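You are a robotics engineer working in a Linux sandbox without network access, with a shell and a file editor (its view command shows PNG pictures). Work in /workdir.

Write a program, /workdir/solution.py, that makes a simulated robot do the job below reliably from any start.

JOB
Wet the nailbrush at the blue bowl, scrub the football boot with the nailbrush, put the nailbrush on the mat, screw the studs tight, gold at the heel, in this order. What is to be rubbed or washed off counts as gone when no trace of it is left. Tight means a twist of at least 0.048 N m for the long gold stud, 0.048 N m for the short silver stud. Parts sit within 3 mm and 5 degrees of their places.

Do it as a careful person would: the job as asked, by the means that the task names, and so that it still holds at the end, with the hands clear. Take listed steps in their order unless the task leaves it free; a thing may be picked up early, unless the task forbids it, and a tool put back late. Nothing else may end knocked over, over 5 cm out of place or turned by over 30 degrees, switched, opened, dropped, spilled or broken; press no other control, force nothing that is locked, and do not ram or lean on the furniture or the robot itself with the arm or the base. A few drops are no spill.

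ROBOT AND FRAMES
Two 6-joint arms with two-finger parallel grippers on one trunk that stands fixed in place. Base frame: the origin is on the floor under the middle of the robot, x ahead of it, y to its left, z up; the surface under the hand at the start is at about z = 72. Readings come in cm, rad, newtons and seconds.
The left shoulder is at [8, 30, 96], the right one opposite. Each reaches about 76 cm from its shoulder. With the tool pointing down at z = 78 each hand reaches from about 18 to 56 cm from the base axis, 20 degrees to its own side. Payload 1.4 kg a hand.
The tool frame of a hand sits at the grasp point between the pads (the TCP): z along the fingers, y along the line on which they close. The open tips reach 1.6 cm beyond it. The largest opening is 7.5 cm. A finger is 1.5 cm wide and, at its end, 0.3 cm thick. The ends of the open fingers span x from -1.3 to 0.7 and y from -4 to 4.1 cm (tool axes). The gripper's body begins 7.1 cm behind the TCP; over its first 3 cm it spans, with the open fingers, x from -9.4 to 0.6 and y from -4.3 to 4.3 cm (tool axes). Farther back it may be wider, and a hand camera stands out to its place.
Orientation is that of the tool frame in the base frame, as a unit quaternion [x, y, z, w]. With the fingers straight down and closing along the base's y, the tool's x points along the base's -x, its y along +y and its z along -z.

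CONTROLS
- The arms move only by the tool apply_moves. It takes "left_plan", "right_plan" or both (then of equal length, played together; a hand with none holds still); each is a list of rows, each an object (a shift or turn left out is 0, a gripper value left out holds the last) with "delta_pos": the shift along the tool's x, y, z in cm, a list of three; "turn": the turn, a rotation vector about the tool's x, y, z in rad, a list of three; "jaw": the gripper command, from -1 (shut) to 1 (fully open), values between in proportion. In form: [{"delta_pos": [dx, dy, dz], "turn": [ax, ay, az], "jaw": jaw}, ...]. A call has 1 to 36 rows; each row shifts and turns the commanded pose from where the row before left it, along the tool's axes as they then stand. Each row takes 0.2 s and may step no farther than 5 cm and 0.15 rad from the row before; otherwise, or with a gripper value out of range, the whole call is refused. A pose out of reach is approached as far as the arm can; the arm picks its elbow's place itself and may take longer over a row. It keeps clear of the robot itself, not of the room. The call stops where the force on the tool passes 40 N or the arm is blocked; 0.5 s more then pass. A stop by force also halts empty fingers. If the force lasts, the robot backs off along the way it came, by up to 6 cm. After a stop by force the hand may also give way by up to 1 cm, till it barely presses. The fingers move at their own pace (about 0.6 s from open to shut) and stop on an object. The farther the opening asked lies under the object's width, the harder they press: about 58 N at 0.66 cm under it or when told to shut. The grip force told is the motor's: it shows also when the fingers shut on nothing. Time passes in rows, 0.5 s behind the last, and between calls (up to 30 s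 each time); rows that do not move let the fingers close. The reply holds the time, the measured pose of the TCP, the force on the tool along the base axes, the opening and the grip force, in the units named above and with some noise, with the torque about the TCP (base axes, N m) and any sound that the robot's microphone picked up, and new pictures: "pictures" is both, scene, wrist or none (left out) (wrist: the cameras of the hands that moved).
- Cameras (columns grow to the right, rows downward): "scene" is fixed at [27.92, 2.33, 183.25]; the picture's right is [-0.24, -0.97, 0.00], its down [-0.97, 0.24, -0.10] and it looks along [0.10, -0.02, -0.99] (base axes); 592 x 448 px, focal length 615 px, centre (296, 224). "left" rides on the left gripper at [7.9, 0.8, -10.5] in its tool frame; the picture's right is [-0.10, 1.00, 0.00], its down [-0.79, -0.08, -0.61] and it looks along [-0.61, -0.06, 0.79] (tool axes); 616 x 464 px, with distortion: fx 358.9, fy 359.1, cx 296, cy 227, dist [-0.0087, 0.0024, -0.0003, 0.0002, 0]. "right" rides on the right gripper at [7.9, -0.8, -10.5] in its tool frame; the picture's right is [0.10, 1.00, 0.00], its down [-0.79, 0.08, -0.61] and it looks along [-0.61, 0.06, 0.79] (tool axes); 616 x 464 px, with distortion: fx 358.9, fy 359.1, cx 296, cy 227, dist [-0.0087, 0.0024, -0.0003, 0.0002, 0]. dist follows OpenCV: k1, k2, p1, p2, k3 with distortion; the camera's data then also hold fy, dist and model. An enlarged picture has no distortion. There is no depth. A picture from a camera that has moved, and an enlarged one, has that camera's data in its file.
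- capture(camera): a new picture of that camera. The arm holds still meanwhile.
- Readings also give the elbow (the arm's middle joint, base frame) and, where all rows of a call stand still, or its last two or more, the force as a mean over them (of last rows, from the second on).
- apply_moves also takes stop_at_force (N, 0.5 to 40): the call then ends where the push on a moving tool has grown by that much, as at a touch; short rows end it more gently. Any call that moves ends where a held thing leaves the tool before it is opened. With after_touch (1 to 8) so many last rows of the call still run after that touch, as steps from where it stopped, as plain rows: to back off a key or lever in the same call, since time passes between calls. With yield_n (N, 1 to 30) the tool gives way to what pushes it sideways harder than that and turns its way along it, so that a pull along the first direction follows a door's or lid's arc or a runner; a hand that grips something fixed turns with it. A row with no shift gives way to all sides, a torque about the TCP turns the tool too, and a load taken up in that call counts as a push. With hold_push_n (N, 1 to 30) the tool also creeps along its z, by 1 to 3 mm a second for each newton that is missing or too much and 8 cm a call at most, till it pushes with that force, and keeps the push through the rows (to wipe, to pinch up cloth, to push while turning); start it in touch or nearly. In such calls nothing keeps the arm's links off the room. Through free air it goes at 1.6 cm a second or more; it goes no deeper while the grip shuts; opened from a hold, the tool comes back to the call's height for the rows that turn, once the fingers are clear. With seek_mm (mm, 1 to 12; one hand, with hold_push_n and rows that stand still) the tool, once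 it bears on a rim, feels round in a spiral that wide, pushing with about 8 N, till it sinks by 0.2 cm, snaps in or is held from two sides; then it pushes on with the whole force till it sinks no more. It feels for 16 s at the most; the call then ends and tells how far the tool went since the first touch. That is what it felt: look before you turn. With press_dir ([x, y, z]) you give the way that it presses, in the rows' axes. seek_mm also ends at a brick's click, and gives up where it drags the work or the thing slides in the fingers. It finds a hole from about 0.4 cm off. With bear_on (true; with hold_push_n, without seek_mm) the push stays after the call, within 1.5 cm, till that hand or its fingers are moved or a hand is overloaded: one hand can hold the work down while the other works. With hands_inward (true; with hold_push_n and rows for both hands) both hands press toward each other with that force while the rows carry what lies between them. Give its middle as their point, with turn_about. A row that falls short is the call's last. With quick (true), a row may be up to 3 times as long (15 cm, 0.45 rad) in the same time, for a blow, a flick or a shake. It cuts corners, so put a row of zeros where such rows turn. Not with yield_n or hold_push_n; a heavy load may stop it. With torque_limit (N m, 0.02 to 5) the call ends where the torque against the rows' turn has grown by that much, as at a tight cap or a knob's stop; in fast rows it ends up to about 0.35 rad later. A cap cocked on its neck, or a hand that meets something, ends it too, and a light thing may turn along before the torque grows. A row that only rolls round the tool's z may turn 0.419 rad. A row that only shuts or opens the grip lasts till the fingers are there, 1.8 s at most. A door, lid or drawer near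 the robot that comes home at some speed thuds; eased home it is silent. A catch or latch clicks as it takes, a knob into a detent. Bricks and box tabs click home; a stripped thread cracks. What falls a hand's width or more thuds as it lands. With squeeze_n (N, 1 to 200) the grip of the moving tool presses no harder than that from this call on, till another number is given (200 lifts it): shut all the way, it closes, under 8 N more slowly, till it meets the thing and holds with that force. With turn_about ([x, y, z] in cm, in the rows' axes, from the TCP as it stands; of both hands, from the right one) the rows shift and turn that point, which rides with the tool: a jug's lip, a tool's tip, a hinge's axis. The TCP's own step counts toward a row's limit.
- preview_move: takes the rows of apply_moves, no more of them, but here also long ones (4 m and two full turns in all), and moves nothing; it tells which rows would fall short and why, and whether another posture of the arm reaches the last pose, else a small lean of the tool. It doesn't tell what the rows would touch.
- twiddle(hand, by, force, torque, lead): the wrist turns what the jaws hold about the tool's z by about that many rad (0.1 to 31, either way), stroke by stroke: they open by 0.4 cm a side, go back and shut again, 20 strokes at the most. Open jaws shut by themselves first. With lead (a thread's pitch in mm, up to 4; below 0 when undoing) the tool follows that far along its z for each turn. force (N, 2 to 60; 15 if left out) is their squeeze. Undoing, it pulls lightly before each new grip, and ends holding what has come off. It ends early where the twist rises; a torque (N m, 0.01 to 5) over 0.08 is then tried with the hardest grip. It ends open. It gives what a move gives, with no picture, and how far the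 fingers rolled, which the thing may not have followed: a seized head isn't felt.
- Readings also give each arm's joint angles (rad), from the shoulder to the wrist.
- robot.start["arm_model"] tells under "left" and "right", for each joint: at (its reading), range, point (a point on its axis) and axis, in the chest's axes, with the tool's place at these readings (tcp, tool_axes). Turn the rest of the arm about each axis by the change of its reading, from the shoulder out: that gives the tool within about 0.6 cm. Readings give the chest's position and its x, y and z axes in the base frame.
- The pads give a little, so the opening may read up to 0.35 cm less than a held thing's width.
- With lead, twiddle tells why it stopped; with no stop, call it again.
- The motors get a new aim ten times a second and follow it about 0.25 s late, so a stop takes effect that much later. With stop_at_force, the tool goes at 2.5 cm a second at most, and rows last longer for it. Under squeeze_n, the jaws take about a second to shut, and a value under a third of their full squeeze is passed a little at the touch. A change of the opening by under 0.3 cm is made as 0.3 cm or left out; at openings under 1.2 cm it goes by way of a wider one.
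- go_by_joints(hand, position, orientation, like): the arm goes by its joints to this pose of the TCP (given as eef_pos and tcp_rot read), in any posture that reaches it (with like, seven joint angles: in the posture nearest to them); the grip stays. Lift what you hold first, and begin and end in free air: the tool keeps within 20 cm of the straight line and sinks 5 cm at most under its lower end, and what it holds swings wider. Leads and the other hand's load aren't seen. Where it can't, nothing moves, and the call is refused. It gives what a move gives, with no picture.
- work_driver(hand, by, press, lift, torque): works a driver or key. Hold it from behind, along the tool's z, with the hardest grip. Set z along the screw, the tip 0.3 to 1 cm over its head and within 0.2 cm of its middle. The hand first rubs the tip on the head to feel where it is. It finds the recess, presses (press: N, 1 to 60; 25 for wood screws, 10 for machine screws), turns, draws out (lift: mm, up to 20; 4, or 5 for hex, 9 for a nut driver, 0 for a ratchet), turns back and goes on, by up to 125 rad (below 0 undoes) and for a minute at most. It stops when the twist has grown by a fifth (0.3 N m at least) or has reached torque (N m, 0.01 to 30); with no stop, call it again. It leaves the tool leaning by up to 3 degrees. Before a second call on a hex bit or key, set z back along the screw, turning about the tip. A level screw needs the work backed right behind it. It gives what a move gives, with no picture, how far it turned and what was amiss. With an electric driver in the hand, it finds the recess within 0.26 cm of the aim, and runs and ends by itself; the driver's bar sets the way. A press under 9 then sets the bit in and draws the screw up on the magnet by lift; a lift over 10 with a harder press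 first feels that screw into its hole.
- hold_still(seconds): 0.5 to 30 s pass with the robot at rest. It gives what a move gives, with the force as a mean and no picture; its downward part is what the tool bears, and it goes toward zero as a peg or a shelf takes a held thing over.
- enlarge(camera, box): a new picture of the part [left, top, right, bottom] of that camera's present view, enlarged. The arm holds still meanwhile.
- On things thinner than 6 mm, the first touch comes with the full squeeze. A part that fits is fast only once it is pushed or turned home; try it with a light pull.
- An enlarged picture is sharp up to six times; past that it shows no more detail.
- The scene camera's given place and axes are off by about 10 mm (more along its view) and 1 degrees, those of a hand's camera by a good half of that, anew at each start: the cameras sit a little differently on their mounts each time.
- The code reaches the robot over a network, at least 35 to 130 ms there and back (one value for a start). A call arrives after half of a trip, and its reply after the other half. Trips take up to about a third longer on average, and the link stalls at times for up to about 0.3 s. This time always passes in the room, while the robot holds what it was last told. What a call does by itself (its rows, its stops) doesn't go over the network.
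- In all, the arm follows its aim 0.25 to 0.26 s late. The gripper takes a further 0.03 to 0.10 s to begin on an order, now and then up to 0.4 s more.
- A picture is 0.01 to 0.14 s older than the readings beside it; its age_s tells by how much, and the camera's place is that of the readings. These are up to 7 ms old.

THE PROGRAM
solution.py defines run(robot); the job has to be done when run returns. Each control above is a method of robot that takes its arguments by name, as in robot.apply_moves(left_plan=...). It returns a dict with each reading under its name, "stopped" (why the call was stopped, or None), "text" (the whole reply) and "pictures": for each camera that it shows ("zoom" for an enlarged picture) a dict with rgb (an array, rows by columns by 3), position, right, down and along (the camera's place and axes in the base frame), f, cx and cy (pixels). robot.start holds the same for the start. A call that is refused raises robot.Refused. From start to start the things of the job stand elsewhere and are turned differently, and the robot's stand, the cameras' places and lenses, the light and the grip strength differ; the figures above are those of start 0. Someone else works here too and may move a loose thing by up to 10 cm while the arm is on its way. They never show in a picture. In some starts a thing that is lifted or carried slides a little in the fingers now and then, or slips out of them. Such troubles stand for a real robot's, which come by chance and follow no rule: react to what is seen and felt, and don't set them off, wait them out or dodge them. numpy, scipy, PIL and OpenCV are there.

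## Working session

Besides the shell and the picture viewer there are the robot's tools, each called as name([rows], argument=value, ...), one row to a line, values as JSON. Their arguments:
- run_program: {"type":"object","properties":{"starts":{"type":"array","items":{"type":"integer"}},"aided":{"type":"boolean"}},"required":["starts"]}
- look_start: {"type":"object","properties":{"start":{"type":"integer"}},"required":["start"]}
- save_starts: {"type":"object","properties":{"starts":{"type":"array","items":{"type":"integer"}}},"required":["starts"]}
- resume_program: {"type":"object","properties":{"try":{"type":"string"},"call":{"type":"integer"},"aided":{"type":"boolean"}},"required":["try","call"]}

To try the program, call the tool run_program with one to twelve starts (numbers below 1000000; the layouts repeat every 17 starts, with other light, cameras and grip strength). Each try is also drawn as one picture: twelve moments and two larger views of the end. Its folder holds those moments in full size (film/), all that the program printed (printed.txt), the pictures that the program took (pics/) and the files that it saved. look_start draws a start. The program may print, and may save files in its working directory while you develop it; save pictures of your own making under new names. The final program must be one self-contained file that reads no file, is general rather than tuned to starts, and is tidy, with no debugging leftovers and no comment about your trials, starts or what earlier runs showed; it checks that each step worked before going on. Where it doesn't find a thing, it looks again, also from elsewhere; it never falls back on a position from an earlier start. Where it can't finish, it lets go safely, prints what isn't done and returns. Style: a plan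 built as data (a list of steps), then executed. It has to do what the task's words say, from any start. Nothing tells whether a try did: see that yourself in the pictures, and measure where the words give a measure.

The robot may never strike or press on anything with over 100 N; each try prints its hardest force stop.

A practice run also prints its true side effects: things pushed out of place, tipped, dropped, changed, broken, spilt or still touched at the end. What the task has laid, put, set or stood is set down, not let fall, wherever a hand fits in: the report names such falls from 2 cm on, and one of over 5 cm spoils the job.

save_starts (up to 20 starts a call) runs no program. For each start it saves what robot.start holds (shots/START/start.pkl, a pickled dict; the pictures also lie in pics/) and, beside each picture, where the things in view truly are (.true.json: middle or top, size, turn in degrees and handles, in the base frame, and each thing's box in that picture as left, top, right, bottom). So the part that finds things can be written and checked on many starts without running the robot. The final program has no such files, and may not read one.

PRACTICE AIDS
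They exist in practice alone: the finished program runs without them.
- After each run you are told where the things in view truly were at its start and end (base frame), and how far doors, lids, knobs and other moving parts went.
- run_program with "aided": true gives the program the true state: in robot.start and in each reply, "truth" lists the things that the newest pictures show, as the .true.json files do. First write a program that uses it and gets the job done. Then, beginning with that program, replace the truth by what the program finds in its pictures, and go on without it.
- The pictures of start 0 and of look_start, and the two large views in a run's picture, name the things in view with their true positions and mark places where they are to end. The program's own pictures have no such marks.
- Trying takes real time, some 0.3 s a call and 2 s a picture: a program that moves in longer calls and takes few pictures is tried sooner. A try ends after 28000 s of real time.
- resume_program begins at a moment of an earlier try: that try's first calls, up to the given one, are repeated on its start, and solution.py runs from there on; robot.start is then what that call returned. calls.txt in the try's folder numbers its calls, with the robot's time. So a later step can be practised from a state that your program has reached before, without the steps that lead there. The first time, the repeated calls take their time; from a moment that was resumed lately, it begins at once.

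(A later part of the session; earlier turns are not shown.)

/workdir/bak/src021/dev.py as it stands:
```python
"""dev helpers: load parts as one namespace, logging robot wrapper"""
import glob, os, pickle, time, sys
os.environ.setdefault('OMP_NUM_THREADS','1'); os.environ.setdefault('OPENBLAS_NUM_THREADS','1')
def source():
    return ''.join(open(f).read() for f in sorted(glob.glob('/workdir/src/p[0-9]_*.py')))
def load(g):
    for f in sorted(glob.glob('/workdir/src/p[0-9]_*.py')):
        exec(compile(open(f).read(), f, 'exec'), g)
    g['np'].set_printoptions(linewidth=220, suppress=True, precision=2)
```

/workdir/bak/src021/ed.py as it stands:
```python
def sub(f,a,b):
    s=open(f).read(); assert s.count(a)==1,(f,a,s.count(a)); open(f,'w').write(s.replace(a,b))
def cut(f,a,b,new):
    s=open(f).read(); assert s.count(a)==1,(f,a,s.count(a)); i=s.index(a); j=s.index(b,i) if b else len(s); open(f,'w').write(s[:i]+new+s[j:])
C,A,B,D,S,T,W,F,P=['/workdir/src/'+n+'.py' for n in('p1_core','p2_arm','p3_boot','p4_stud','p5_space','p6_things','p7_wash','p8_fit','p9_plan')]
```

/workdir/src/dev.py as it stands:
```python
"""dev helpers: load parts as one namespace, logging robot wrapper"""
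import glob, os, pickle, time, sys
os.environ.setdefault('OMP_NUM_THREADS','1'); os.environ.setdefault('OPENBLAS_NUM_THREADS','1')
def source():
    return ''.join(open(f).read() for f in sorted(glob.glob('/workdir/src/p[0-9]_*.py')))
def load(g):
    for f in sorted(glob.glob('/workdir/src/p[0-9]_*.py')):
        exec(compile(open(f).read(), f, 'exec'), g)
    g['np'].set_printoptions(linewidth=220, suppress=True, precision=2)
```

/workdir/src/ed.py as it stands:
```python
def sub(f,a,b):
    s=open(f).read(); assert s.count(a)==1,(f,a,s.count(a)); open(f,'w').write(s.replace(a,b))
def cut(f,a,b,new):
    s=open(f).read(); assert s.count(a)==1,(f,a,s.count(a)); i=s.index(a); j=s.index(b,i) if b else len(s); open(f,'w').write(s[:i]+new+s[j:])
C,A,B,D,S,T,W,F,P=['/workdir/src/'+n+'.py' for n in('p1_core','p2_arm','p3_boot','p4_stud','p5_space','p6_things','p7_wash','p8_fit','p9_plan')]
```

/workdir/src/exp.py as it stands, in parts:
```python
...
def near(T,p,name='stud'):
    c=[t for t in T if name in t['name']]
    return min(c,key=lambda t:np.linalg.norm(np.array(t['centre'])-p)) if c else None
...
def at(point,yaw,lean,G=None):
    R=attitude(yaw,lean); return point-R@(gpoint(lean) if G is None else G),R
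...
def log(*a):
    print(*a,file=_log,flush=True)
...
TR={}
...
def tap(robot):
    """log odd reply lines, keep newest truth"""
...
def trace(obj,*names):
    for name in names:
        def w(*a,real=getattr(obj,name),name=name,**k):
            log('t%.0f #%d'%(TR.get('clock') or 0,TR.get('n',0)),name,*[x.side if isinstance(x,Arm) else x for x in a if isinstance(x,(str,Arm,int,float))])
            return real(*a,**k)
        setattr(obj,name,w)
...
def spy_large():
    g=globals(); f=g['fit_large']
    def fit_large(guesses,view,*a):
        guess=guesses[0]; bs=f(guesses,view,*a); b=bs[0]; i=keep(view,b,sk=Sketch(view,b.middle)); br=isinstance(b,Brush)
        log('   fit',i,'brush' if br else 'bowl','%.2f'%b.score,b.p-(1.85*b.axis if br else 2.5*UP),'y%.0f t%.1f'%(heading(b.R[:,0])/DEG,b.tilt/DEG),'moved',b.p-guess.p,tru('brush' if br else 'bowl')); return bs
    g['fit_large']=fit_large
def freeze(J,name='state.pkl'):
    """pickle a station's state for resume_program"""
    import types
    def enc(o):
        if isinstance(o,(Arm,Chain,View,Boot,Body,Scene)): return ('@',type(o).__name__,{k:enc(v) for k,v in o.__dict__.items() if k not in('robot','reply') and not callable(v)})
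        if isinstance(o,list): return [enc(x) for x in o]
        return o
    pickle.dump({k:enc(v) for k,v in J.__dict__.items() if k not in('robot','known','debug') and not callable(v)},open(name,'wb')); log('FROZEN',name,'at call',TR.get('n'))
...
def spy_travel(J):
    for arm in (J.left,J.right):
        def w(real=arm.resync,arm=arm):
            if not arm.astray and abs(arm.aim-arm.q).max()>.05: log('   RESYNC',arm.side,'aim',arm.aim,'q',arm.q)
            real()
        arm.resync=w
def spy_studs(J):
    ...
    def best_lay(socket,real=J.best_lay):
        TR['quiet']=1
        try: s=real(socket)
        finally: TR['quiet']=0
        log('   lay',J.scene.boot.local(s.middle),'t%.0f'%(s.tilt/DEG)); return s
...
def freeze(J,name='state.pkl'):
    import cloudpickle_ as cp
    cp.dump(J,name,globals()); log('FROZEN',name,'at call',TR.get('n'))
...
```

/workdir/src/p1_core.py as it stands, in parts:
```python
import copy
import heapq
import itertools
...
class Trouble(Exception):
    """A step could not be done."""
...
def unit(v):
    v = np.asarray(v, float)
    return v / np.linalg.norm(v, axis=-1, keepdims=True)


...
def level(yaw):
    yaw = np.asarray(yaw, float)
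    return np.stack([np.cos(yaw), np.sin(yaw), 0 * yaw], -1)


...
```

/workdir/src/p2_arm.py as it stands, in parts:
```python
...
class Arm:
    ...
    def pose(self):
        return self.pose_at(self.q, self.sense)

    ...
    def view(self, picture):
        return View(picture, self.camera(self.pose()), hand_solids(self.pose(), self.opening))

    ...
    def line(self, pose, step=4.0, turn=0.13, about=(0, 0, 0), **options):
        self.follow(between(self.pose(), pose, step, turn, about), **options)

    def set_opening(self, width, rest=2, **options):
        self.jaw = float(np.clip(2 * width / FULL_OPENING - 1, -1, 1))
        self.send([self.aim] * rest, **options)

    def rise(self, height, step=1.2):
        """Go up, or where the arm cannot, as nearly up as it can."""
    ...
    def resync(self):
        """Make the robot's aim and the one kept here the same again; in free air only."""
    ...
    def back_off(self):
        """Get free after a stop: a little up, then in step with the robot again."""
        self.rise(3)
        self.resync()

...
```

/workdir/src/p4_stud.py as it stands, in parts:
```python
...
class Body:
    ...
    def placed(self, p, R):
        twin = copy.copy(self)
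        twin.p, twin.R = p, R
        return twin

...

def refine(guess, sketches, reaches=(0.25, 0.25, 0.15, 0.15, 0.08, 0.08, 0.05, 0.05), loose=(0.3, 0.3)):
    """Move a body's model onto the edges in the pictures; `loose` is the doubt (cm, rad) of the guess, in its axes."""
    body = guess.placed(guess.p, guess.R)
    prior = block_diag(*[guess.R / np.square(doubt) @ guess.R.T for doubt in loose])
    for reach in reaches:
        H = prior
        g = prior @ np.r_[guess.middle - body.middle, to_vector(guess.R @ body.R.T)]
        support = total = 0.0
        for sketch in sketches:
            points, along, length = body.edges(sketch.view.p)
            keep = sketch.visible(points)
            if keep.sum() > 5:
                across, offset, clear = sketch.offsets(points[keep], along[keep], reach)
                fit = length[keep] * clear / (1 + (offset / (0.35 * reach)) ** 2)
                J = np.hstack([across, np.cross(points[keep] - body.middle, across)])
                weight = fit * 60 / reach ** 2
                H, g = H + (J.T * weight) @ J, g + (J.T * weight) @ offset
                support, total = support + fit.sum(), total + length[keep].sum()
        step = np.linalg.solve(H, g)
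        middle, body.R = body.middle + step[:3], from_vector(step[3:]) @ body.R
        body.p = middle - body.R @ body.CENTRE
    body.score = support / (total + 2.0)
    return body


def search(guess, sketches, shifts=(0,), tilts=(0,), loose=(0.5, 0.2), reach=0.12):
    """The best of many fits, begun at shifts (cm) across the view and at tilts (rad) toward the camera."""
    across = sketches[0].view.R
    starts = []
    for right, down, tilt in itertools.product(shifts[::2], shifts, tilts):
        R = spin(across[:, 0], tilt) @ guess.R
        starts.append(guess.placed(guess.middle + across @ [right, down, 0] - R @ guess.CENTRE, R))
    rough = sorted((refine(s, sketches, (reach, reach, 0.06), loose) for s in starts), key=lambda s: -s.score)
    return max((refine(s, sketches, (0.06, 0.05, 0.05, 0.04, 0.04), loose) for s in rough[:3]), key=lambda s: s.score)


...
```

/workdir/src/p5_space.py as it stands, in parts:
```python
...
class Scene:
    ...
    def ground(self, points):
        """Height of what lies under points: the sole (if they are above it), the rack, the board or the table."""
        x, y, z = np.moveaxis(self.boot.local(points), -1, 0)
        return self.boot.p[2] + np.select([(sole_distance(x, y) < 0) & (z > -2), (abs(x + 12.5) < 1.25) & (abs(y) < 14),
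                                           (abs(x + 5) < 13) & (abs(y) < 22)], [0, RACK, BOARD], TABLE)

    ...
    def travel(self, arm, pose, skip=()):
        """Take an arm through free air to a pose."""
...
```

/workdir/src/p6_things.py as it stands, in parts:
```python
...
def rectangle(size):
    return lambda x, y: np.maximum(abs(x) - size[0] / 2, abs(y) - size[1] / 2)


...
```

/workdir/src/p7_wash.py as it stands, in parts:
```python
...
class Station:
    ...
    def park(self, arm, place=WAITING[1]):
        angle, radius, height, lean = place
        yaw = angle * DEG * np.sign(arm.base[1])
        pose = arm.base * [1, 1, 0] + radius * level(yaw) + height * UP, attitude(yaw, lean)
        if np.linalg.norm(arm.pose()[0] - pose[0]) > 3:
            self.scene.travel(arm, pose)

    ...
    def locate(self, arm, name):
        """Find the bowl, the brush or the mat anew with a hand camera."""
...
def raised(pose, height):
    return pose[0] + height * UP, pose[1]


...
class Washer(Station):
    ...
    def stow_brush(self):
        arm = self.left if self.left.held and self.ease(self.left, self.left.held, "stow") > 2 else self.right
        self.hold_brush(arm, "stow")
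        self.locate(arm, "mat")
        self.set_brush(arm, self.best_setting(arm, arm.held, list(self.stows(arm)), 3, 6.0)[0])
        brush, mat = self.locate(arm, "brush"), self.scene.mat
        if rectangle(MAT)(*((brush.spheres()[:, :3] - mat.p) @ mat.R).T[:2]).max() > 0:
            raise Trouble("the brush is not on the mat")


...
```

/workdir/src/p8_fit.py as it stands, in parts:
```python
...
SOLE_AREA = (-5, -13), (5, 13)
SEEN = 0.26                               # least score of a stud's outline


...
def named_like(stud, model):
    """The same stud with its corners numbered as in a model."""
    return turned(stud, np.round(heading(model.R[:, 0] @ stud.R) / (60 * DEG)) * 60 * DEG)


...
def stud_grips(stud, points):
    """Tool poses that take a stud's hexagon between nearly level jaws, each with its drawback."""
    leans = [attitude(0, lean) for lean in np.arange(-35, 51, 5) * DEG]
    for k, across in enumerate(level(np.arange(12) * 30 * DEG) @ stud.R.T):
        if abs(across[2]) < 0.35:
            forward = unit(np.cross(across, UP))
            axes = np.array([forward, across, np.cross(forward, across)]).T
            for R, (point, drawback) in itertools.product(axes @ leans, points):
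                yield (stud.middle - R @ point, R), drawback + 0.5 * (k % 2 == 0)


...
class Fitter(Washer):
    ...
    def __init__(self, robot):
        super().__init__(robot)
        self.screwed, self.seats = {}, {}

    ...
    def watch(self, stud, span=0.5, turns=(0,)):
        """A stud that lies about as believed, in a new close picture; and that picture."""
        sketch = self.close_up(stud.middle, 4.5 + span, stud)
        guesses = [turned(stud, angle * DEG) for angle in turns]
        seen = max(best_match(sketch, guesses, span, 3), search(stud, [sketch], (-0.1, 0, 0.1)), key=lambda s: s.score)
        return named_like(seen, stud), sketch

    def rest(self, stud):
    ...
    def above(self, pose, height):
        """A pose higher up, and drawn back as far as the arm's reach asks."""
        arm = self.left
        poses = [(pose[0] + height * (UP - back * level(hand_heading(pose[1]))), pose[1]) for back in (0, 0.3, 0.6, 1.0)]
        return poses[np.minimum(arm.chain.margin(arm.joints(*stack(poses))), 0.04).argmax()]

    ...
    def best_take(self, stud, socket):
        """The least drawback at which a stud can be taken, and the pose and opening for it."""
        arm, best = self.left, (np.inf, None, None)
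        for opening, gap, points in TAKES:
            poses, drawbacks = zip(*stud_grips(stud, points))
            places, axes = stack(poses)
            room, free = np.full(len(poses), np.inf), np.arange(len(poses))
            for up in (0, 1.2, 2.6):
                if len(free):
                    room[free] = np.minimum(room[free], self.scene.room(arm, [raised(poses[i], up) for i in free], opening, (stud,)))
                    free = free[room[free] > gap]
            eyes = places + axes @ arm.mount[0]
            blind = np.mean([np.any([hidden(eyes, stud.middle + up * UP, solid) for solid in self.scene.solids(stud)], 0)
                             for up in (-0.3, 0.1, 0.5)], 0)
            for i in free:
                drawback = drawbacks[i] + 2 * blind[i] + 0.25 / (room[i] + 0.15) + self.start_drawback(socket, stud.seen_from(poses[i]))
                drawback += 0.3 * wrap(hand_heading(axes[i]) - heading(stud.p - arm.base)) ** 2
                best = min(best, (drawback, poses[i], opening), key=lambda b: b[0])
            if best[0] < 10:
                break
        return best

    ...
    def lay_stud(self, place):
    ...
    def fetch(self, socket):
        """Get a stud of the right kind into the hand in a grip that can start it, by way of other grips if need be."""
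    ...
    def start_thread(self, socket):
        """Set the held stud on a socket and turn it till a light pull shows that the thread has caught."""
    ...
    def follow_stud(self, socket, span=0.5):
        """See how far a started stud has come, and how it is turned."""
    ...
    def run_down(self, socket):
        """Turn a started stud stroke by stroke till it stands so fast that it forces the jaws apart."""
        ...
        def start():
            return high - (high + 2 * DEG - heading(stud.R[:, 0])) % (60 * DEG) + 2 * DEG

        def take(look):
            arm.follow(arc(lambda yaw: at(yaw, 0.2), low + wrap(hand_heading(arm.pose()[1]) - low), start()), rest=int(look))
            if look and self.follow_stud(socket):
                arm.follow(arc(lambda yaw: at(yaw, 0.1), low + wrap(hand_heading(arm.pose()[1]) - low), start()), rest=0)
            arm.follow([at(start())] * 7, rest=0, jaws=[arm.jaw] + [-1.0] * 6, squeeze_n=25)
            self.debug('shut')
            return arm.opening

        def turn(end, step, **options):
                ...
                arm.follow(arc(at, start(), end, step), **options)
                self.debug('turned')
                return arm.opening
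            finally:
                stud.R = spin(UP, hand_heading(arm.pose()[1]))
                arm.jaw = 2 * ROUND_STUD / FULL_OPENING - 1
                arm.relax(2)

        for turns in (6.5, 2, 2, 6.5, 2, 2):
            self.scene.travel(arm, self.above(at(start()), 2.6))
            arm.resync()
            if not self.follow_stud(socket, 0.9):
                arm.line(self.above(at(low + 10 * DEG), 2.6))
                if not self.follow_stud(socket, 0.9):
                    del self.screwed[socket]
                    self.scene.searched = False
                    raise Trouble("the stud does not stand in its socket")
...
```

View /workdir/v/a.png

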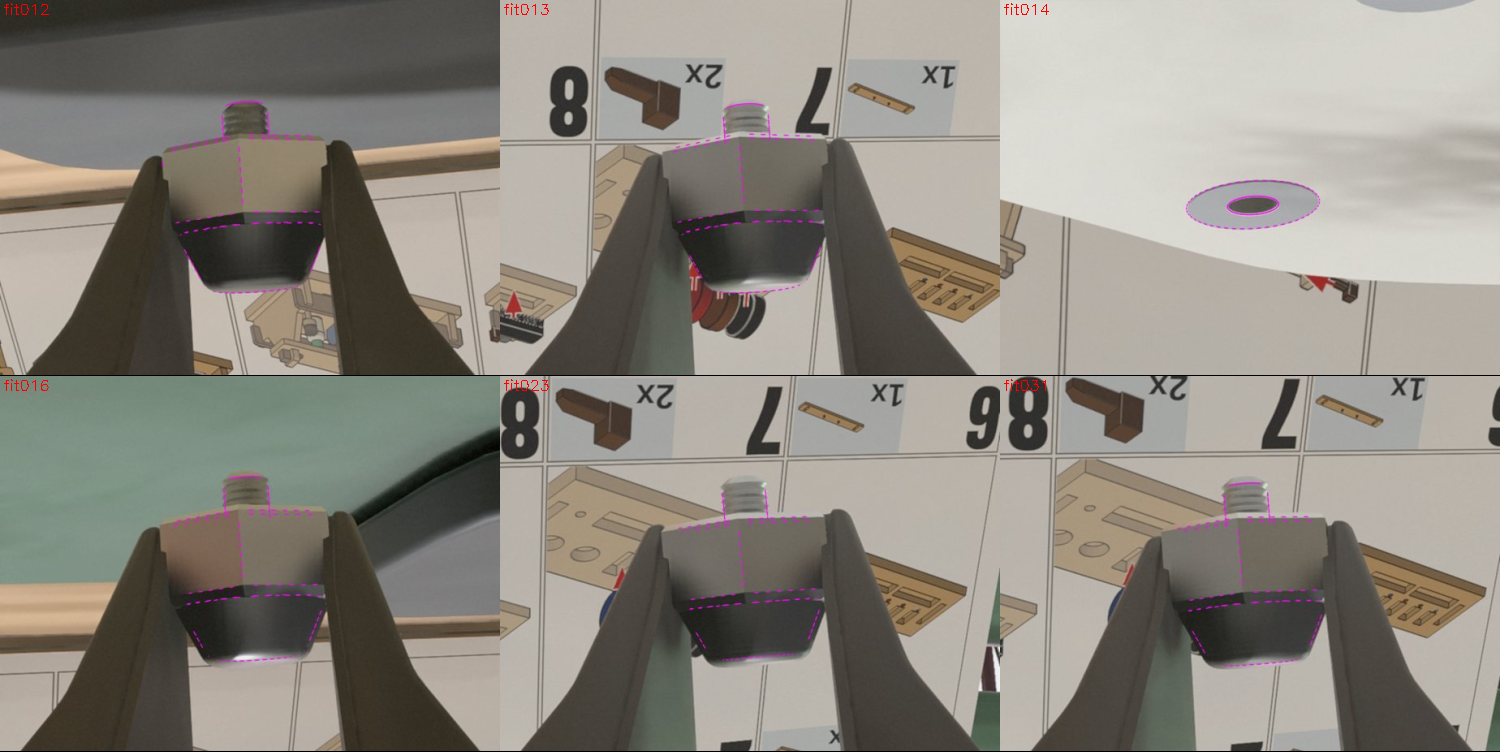

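```bash
cd /workdir; for s in 0 2 8 13; do echo == $s; grep -v "^   exa\|take?\|^   see\|FROZEN" runs/023_start$s/log.txt | awk '{a[NR]=$0} END{for(i=1;i<=NR;i++){ if(a[i] ~ /shut|turned/ && !(a[i+1] ~ /!|DONE/) && !(a[i+2] ~ /DONE/)) continue; if(a[i] ~ /seat/ && a[i+1] ~ /seat/) continue; print a[i]}}' | sed 's/stopped in row.*the torque grew.*/TORQUE/' | cut -c1-150; done
```

```text
== 0
off [0.14 0.18 0.  ] 0.16337894938707126
t36 #24 survey
t48 #35 take_stud 3.1
    taken t69 at [42.55 -9.49 74.2 ] yaw -25.1 open 1.58 grip 33.0 F [ 0.29 -0.03  0.55] M [0.02, 0.04, 0.0]  
t71 #52 start_thread 4
   seat 16 0.34 [52.58  0.45 86.69] [-0.08 -0.19  0.29]
    first turn 29 -93 t92 at [52.61  0.37 87.37] yaw -92.5 open 1.58 grip 33.0 F [-8.5  2.3 -0.4] M [0.09, 0.11, 0.09]  
    pulled t94 at [52.61  0.39 87.41] yaw -93.7 open 1.58 grip 33.2 F [-10.1    1.6   -3.81] M [-0.04, -0.11, 0.01]  
t98 #71 run_down 4
    shut t346 at [52.71  0.45 87.2 ] yaw 27.9 open 1.60 grip 22.4 F [-2.44  3.55  0.44] M [-0.12, 0.02, -0.03]  
    ! 159 apply_moves TORQUE
    shut t368 at [52.74  0.35 87.39] yaw -15.7 open 1.60 grip 22.2 F [ 3.27 -1.63  0.52] M [0.02, 0.13, -0.03]  
    turned t371 at [52.51  0.5  87.23] yaw -41.2 open 1.82 grip 28.6 F [-7.66  2.52  0.79] M [-0.13, -0.09, 0.39]  
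DONE 4 t 373.5 cpu 25.910923353
t374 #174 take_stud 3.1
    taken t395 at [40.46 15.64 73.96] yaw -1.1 open 1.58 grip 32.7 F [-0.04 -0.12  0.12] M [0.0, -0.01, -0.02]  
t396 #193 start_thread 0
   seat 36 0.36 [52.14 18.72 86.56] [ 0.02 -0.04  0.16]
    first turn 47 -75 t417 at [52.13 18.63 87.28] yaw -74.1 open 1.58 grip 32.5 F [-5.3 -0.7 -0.6] M [0.05, 0.15, 0.07]  
    pulled t419 at [52.1  18.61 87.4 ] yaw -75.0 open 1.58 grip 32.8 F [-3.93 -3.12 -9.96] M [-0.15, 0.01, 0.02]  
t423 #212 run_down 0
    shut t674 at [52.16 18.78 86.98] yaw 46.3 open 1.60 grip 21.8 F [0.12 0.49 2.29] M [-0.04, 0.06, -0.04]  
    ! 300 apply_moves TORQUE
    shut t696 at [52.26 18.74 86.97] yaw 15.4 open 1.62 grip 22.2 F [ 3.29 -2.5  -0.11] M [0.13, 0.07, 0.2]  
    turned t699 at [51.98 18.73 86.93] yaw -10.1 open 1.84 grip 27.8 F [ 1.89 -1.97  1.39] M [-0.07, 0.09, 0.37]  
DONE 0 t 702.1 cpu 37.076018541
== 2
off [-0.32  0.16  0.  ] 0.15450880667022296
t34 #20 survey
t38 #29 take_stud 3.1
    taken t64 at [49.15 42.43 73.75] yaw 15.9 open 1.60 grip 30.0 F [-0.95 -0.07  0.19] M [0.02, -0.03, 0.01]  
t66 #44 start_thread 4
   RESYNC left aim [0.5  1.1  0.51 1.21 2.4  1.15] q [0.51 1.07 0.57 1.18 2.38 1.14]
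   seat 21 0.37 [62.19 15.52 86.57] [-0.01 -0.09  0.17]
    first turn 46 -74 t105 at [62.43 15.49 87.4 ] yaw -74.0 open 1.60 grip 30.1 F [-9.1 -0.7 -0.3] M [0.09, 0.14, 0.07]  
    pulled t107 at [62.42 15.5  87.44] yaw -74.8 open 1.60 grip 29.8 F [-10.8   -2.17  -2.96] M [-0.05, -0.06, 0.0]  
t111 #82 run_down 4
    shut t390 at [62.48 15.8  87.11] yaw 46.6 open 1.71 grip 26.7 F [-1.85  1.72  1.06] M [-0.14, 0.07, 0.0]  
    ! 188 apply_moves TORQUE
    shut t408 at [62.6  15.75 87.1 ] yaw 2.3 open 1.60 grip 20.3 F [-5.57  1.36  1.44] M [0.03, -0.05, 0.12]  
    turned t411 at [62.62 15.62 87.13] yaw -23.2 open 1.82 grip 29.4 F [-7.48 -0.1   0.11] M [-0.06, 0.06, 0.4]  
DONE 4 t 413.7 cpu 30.119046062
t414 #203 take_stud 3.1
    taken t431 at [42.86 32.98 73.7 ] yaw -3.3 open 1.60 grip 33.0 F [-0.94 -0.19  0.26] M [0.0, -0.04, 0.01]  
t432 #217 start_thread 0
   seat 47 0.41 [61.61 33.63 86.51] [-0.06 -0.11  0.11]
    first turn 65 -57 t461 at [61.75 33.83 87.4 ] yaw -56.5 open 1.60 grip 32.1 F [-7.8 -3.8 -0.5] M [0.03, 0.23, 0.05]  
    pulled t462 at [61.74 33.79 87.47] yaw -57.3 open 1.60 grip 32.7 F [-8.5  -4.83 -6.99] M [-0.08, -0.07, 0.05]  
t467 #243 run_down 0
    shut t731 at [61.72 33.98 86.92] yaw 64.1 open 1.60 grip 21.0 F [-4.92  1.35  1.32] M [-0.12, -0.01, -0.09]  
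    ! 339 apply_moves TORQUE
    shut t765 at [61.77 34.05 87.06] yaw 64.2 open 1.60 grip 20.9 F [-6.39  1.73 -0.03] M [-0.1, -0.04, 0.0]  
    ! 362 apply_moves TORQUE
    shut t782 at [61.88 33.98 87.03] yaw 34.1 open 1.61 grip 21.5 F [-0.9   0.65  2.98] M [0.01, 0.07, -0.04]  
    turned t785 at [62.09 33.99 87.09] yaw 8.7 open 1.82 grip 29.0 F [ 7.03 -0.56 -0.73] M [0.01, 0.16, 0.38]  
DONE 0 t 787.8 cpu 44.196584889
== 8
off [0.15 0.2  0.  ] 0.13767331663328855
t33 #23 survey
t37 #32 take_stud 3.1
    taken t61 at [34.12 12.09 73.68] yaw -57.8 open 1.60 grip 33.6 F [ 0.6  -0.22  0.66] M [0.03, 0.04, 0.02]  
t63 #45 start_thread 4
   seat 11 0.41 [52.8   0.69 86.57] [0.14 0.03 0.17]
TROUBLE screw_in the stud has slid in the fingers ['screw_in', 'start_thread']
   lay [ -8.5  -18.   -12.58] t0
t69 #51 lay_stud
t86 #58 take_stud 3.1
    taken t104 at [41.5  -8.84 73.89] yaw -47.3 open 1.59 grip 34.1 F [0.36 0.2  0.3 ] M [0.03, 0.02, -0.01]  
t106 #75 start_thread 4
   seat 23 0.36 [52.66  0.42 86.64] [-0.01 -0.24  0.24]
    first turn 29 -93 t127 at [52.84  0.49 87.26] yaw -92.1 open 1.59 grip 33.9 F [-7.8  1.6 -0.7] M [0.09, 0.14, 0.05]  
    pulled t129 at [52.83  0.5  87.31] yaw -93.2 open 1.59 grip 34.0 F [-9.31  0.85 -3.46] M [0.02, -0.02, 0.03]  
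t133 #95 run_down 4
    shut t370 at [52.95  0.61 87.08] yaw 27.4 open 1.60 grip 22.1 F [ 4.28 -3.19 -0.17] M [0.03, 0.04, -0.07]  
    ! 181 apply_moves TORQUE
    shut t397 at [52.88  0.53 87.12] yaw -1.2 open 1.60 grip 22.6 F [-3.22  2.01  0.06] M [-0.06, -0.07, 0.14]  
    ! 200 apply_moves TORQUE
    shut t412 at [52.91  0.52 87.12] yaw -1.1 open 1.60 grip 21.4 F [-0.24  0.1   3.11] M [-0.01, 0.11, -0.01]  
    turned t415 at [52.67  0.6  87.08] yaw -26.6 open 1.81 grip 26.8 F [ 1.41 -2.73  0.49] M [-0.08, -0.05, 0.35]  
DONE 4 t 417.3 cpu 35.863412885
t417 #215 take_stud 3.1
    taken t442 at [42.48 13.91 73.59] yaw -18.9 open 1.59 grip 33.1 F [ 0.11 -0.41  1.48] M [0.05, 0.02, 0.02]  
t444 #239 start_thread 0
   seat 46 0.38 [52.13 18.65 86.52] [-0.01 -0.13  0.12]
    first turn 47 -75 t463 at [52.25 18.81 87.18] yaw -73.9 open 1.59 grip 33.8 F [-5.4 -2.5  0.7] M [0.07, 0.21, 0.1]  
    pulled t465 at [52.22 18.83 87.35] yaw -75.1 open 1.59 grip 33.5 F [-2.32 -3.97 -9.84] M [-0.08, 0.07, 0.0]  
t469 #257 run_down 0
    shut t704 at [52.52 18.67 86.96] yaw -8.6 open 1.60 grip 20.4 F [ 2.99 -1.14 -0.18] M [0.04, 0.04, 0.11]  
    ! 339 apply_moves TORQUE
    shut t722 at [52.53 18.81 86.9 ] yaw 9.6 open 1.69 grip 21.7 F [ 3.35 -2.11  0.11] M [0.03, 0.03, 0.12]  
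    turned t725 at [52.79 18.68 86.89] yaw -16.2 open 1.84 grip 22.7 F [ 3.64 -2.72  0.14] M [-0.05, 0.0, 0.27]  
DONE 0 t 727.6 cpu 47.842225002
== 13
off [-0.27 -0.23  0.  ] -0.1881412495579626
t35 #22 survey
t39 #31 take_stud 3.1
    taken t67 at [42.79  4.71 73.92] yaw 16.6 open 1.60 grip 34.2 F [ 1.09 -1.35 -0.15] M [-0.02, 0.01, -0.02]  
t68 #50 start_thread 4
   RESYNC left aim [0.58 1.09 0.57 1.09 2.44 1.03] q [0.58 1.04 0.64 1.05 2.43 1.01]
   seat 14 0.36 [62.13 10.07 86.6 ] [-0.07 -0.14  0.2 ]
    first turn 38 -76 t84 at [62.36 10.07 87.22] yaw -75.7 open 1.60 grip 34.3 F [-9.8 -0.6 -0.7] M [0.03, 0.27, 0.09]  
    pulled t86 at [62.36 10.06 87.27] yaw -76.6 open 1.60 grip 34.0 F [-10.59  -0.56  -2.33] M [-0.03, -0.02, 0.07]  
t90 #64 run_down 4
    shut t452 at [62.41 10.13 86.98] yaw -12.3 open 1.60 grip 20.7 F [-4.23  1.73  1.58] M [0.03, -0.02, -0.04]  
    ! 226 apply_moves TORQUE
    shut t470 at [62.61 10.19 86.98] yaw 8.6 open 1.60 grip 22.1 F [ 3.53 -1.83  0.57] M [0.01, 0.07, -0.03]  
    turned t473 at [62.32 10.21 87.03] yaw -17.2 open 1.82 grip 28.6 F [ 3.13 -2.45  0.28] M [-0.02, 0.0, 0.43]  
DONE 4 t 476.1 cpu 28.50363714
t476 #241 take_stud 3.1
    taken t494 at [43.91 19.56 73.91] yaw -25.6 open 1.60 grip 34.3 F [-0.54  0.06  0.4 ] M [0.0, -0.01, 0.01]  
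t495 #256 start_thread 0
   seat 41 0.40 [61.91 28.32 86.52] [ 0.14 -0.02  0.12]
    first turn 59 -63 t516 at [62.01 28.24 87.31] yaw -61.7 open 1.60 grip 34.5 F [-5.5 -1.  -0.7] M [-0.05, 0.19, 0.07]  
    pulled t518 at [61.99 28.24 87.34] yaw -63.0 open 1.60 grip 34.3 F [-9.96 -3.37 -3.12] M [-0.06, -0.2, 0.1]  
t522 #274 run_down 0
    shut t779 at [61.94 28.28 87.37] yaw 58.2 open 1.60 grip 22.3 F [ 3.42 -1.25  3.26] M [-0.12, 0.06, -0.06]  
    ! 368 apply_moves TORQUE
    shut t799 at [62.09 28.53 87.35] yaw 28.5 open 1.60 grip 22.7 F [-5.5  -0.21  1.41] M [-0.01, -0.05, 0.1]  
    turned t802 at [61.94 28.41 87.36] yaw 3.0 open 1.82 grip 29.1 F [ 3.68 -2.26  1.36] M [-0.13, 0.1, 0.41]  
DONE 0 t 805.0 cpu 41.083269835
```

```bash
cd /workdir; python3 - <<'EOF'
exec(open('/workdir/src/ed.py').read())
sub(D,'''0.05, 0.05), loose=(0.3, 0.3)):
    """Move a body's model onto the edges in the pictures; `loose` is the doubt (cm, rad) of the guess, in its axes."""
    body = guess.placed(guess.p, guess.R)
    prior = block_diag(*[guess.R / np.square(doubt) @ guess.R.T for doubt in loose])
''','''0.05, 0.05), loose=(0.3, 0.3), fixed=(0, 0, 0)):
    """Move a body's model onto the edges in the pictures, but not along the direction `fixed`.

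    `loose` is the doubt (cm, rad) of the guess, in its own axes."""
    body = guess.placed(guess.p, guess.R)
    prior = block_diag(*[guess.R / np.square(doubt) @ guess.R.T for doubt in loose])
    prior[:3, :3] += 1e6 * np.outer(fixed, fixed)
''')
sub(F,'''        return named_like(seen, stud), sketch
''','''        ray = unit(seen.middle - sketch.view.p)
        farther = (seen.middle - stud.middle) @ ray
        if seen.score < CLEAR and abs(farther) < 1.2:
            seen.p = seen.p - farther * min(1.0, (CLEAR - seen.score) / 0.1) * ray
            seen = search(seen, [sketch], (-0.05, 0, 0.05), fixed=ray)
        return named_like(seen, stud), sketch
''')
sub(F,'''SEEN = 0.26                               # least score of a stud's outline
''','''SEEN, CLEAR = 0.26, 0.47                  # least scores of an outline that shows a stud, and that shows its distance
''')
sub(D,'''loose=(0.5, 0.2), reach=0.12):''','''loose=(0.5, 0.2), reach=0.12, fixed=(0, 0, 0)):''')
sub(D,'''(reach, reach, 0.06), loose) for s''','''(reach, reach, 0.06), loose, fixed) for s''')
sub(D,'''0.04, 0.04), loose) for s''','''0.04, 0.04), loose, fixed) for s''')
sub(F,'''        self.screwed, self.seats = {}, {}''','''        self.screwed, self.seats, self.tight = {}, {}, set()''')
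cut(F,'''        for turns in (6.5, 2, 2, 6.5, 2, 2):''',None,'''        seated, spun = None, False
        for turns in (6.5, 2, 2, 6.5, 2, 2):
            self.scene.travel(arm, self.above(at(start()), 2.6))
            arm.resync()
            if not self.follow_stud(socket, 0.9):
                arm.line(self.above(at(low + 10 * DEG), 2.6))
                if not self.follow_stud(socket, 0.9):
                    del self.screwed[socket]
                    self.scene.searched = False
                    raise Trouble("the stud does not stand in its socket")
            seated = seated or max(seat[2] + 0.25, stud.p[2] - 0.25)
            if spun and stud.p[2] > seated + 0.1:
                del self.screwed[socket]
                raise Trouble("the stud turns without going down")
            arm.line(self.above(at(start()), 2.6))
            arm.line(at(start(), 0.2), step=0.7)
            if stud.p[2] < seated:
                shut = take(True)
                if turn(start() - 27 * DEG, 0.05, rest=2) > shut + 0.1 and shut > FLATS - 0.2:
                    self.tight.add(socket)
                    return arm.rise(3, step=0.7)
            spun = strokes(round(turns * 6 / (np.degrees(high - low) // 60))) and turns > 6
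            arm.back_off()
        raise Trouble("the stud does not get tight")

    def screw_in(self, socket):
        if socket not in self.screwed:
            self.fetch(socket)
        if socket not in self.screwed:
            self.start_thread(socket)
        if socket not in self.tight:
            self.run_down(socket)
''')
sub(F,'''        seated, spun = None, False
''','''        def strokes(count):
            """Whether that many strokes go without a rise of the twist."""
            askew = False
            try:
                for stroke in range(count):
                    askew = abs(take(stroke % 4 == 0 or askew) - FLATS + 0.08) > 0.08
                    stud.p = stud.p - PITCH * (start() - low) / (2 * np.pi) * UP
                    turn(low, 0.135, torque_limit=0.15)
            except Stopped:
                return False
            return True

        seated, spun = None, False
''')
sub(F,'''            poses, drawbacks = zip(*stud_grips(stud, points))
''','''            poses, drawbacks = zip(*stud_grips(stud, points))
''')
sub(F,'''    for k, across in enumerate(level(np.arange(12) * 30 * DEG) @ stud.R.T):
        if abs(across[2]) < 0.35:
''','''    for k, across in enumerate(level(np.arange(12) * 30 * DEG) @ stud.R.T):
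        if abs(across[2]) < 0.35:
''')
sub(W,'''        brush, mat = self.locate(arm, "brush"), self.scene.mat
        if rectangle(MAT)(*((brush.spheres()[:, :3] - mat.p) @ mat.R).T[:2]).max() > 0:
            raise Trouble("the brush is not on the mat")
''','''        if not self.brush_on_mat(arm):
            raise Trouble("the brush is not on the mat")

    def brush_on_mat(self, arm):
        brush, mat = self.locate(arm, "brush"), self.scene.mat
        return rectangle(MAT)(*((brush.spheres()[:, :3] - mat.p) @ mat.R).T[:2]).max() <= 0

    def check_brush(self):
        """See that the brush still lies on the mat, and put it back if it does not."""
        if not (self.left.held or self.right.held):
            self.locate(self.right, "mat")
            if self.brush_on_mat(self.right):
                return
        self.stow_brush()
''')
open(P,'w').write('''

# ---------------------------------------------------------------- the plan

SOCKET_ORDER = {4: "far toe", 5: "near toe", 2: "far middle", 3: "near middle", 0: "far heel", 1: "near heel"}
Step = collections.namedtuple("Step", "goal action arguments tries vital", defaults=((), 6, True))


class Worker(Fitter):
    """Carries out a plan, and leaves everything safe whatever comes of it."""

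    def recover(self):
        for arm in (self.left, self.right):
            if arm.astray:
                arm.back_off()

    def attempt(self, step):
        """Whether a step came off within its tries."""
        for _ in range(step.tries):
            try:
                self.recover()
                step.action(*step.arguments)
                return True
            except Exception as trouble:
                print(f"{step.goal}: {trouble}")
        return False

    def let_go(self, arm):
        """Set down what a hand holds, in a good place or else on what lies under it."""
        if isinstance(arm.held, Stud):
            self.attempt(Step("put the stud down", lambda: arm.held and self.lay_stud(self.best_lay(0)), tries=2))
        elif arm.held:
            self.attempt(Step("put the brush down", self.stow_brush, tries=2))
        if arm.held:
            spheres = arm.load().spheres()
            height = (spheres[:, 2] - spheres[:, 3] - self.scene.ground(spheres[:, :3])).min()
            self.attempt(Step("lower the hand", lambda: arm.line(raised(arm.pose(), -height), 1.0, stop_at_force=15), tries=1))
            arm.held = None
            arm.set_opening(min(arm.opening + 1.5, FULL_OPENING), rest=4)
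            arm.back_off()

    def withdraw(self):
        for arm in (self.left, self.right):
            self.let_go(arm)
        for arm in (self.left, self.right):
            self.park(arm)

    def carry_out(self, plan):
        undone = {step.goal: None for step in plan}
        for step in plan:
            if self.attempt(step):
                undone.pop(step.goal, None)
            elif step.vital:
                break
        self.attempt(Step("clear the hands", self.withdraw, tries=3))
        print("Not done: " + "; ".join(undone) if undone else "The job is done.")


def make_plan(worker):
    studs = [Step(f"screw a {KINDS[socket]} stud tight in the {place} socket", worker.screw_in, (socket,), vital=False)
             for socket, place in SOCKET_ORDER.items()]
    return [Step("find the boot, the bowl, the brush and the mat", worker.find_things, tries=3),
            Step("calibrate the left hand", worker.calibrate, (worker.left, 5), 3),
            Step("calibrate the right hand", worker.calibrate, (worker.right, 4), 3),
            Step("wet the brush at the bowl", worker.wet_brush, tries=10),
            Step("scrub the boot", worker.scrub, tries=10),
            Step("put the brush on the mat", worker.stow_brush, tries=10),
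            Step("calibrate the left hand for the studs", worker.calibrate, (worker.left, 7), 3),
            *studs,
            *studs,         # one that failed may come off once the others are out of its way
            Step("leave the brush on the mat", worker.check_brush, tries=3)]


def run(robot):
    worker = Worker(robot)
    worker.carry_out(make_plan(worker))
''')
sub(C,"import copy\n","import collections\nimport copy\n")
EOF
cat >> src/exp.py <<'EOF'
def spy_all(robot,J):
    import traceback
    tap(robot); spy_travel(J); spy_studs(J); spy_large()
    trace(J,'locate','take_brush','set_brush','scrub_round')
    def mud_left(arm,real=J.mud_left):
        m=real(arm); log('   MUD %.2f'%m); return m
    J.mud_left=mud_left
    def attempt(step,real=J.attempt):
        def action(*a):
            try: return step.action(*a)
            except Exception as e:
                log('TROUBLE' if isinstance(e,Trouble) else 'BUG',repr(e)[:150],['%s:%d'%(f.name,f.lineno) for f in traceback.extract_tb(e.__traceback__) if 'exp' not in f.filename and '<str' not in f.filename]); raise
        n=TR.get('n'); ok=real(step._replace(action=action))
        if TR.get('n')!=n:
            TR['k']=TR.get('k',0)+1; log('DONE' if ok else 'FAILED',step.goal,'t',TR['clock'],'cpu %.0f'%time.process_time()); freeze(J,'state%02d.pkl'%TR['k'])
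        if 'calib' in step.goal and robot.start.get('truth'):
            b=near(robot.start['truth'],0,'boot')
            if b: TR['off']=np.array([*b['centre'][:2],86.4])-J.scene.boot.p; log('off',-TR['off'])
        return ok
    J.attempt=attempt
EOF
cat > solution.py <<'EOF'
import sys; sys.path.insert(0,'/workdir/src')
import dev,pickle,time; dev.load(globals()); exec(open('/workdir/src/exp.py').read())
@guard
def run(robot):
    J=Worker(robot); spy_all(robot,J); J.carry_out(make_plan(J))
EOF
python3 -c "
import sys; sys.path.insert(0,'/workdir/src')
import dev; g={}; dev.load(g); print('ok')"; cp -r src bak/src024
```

```text
ok
```

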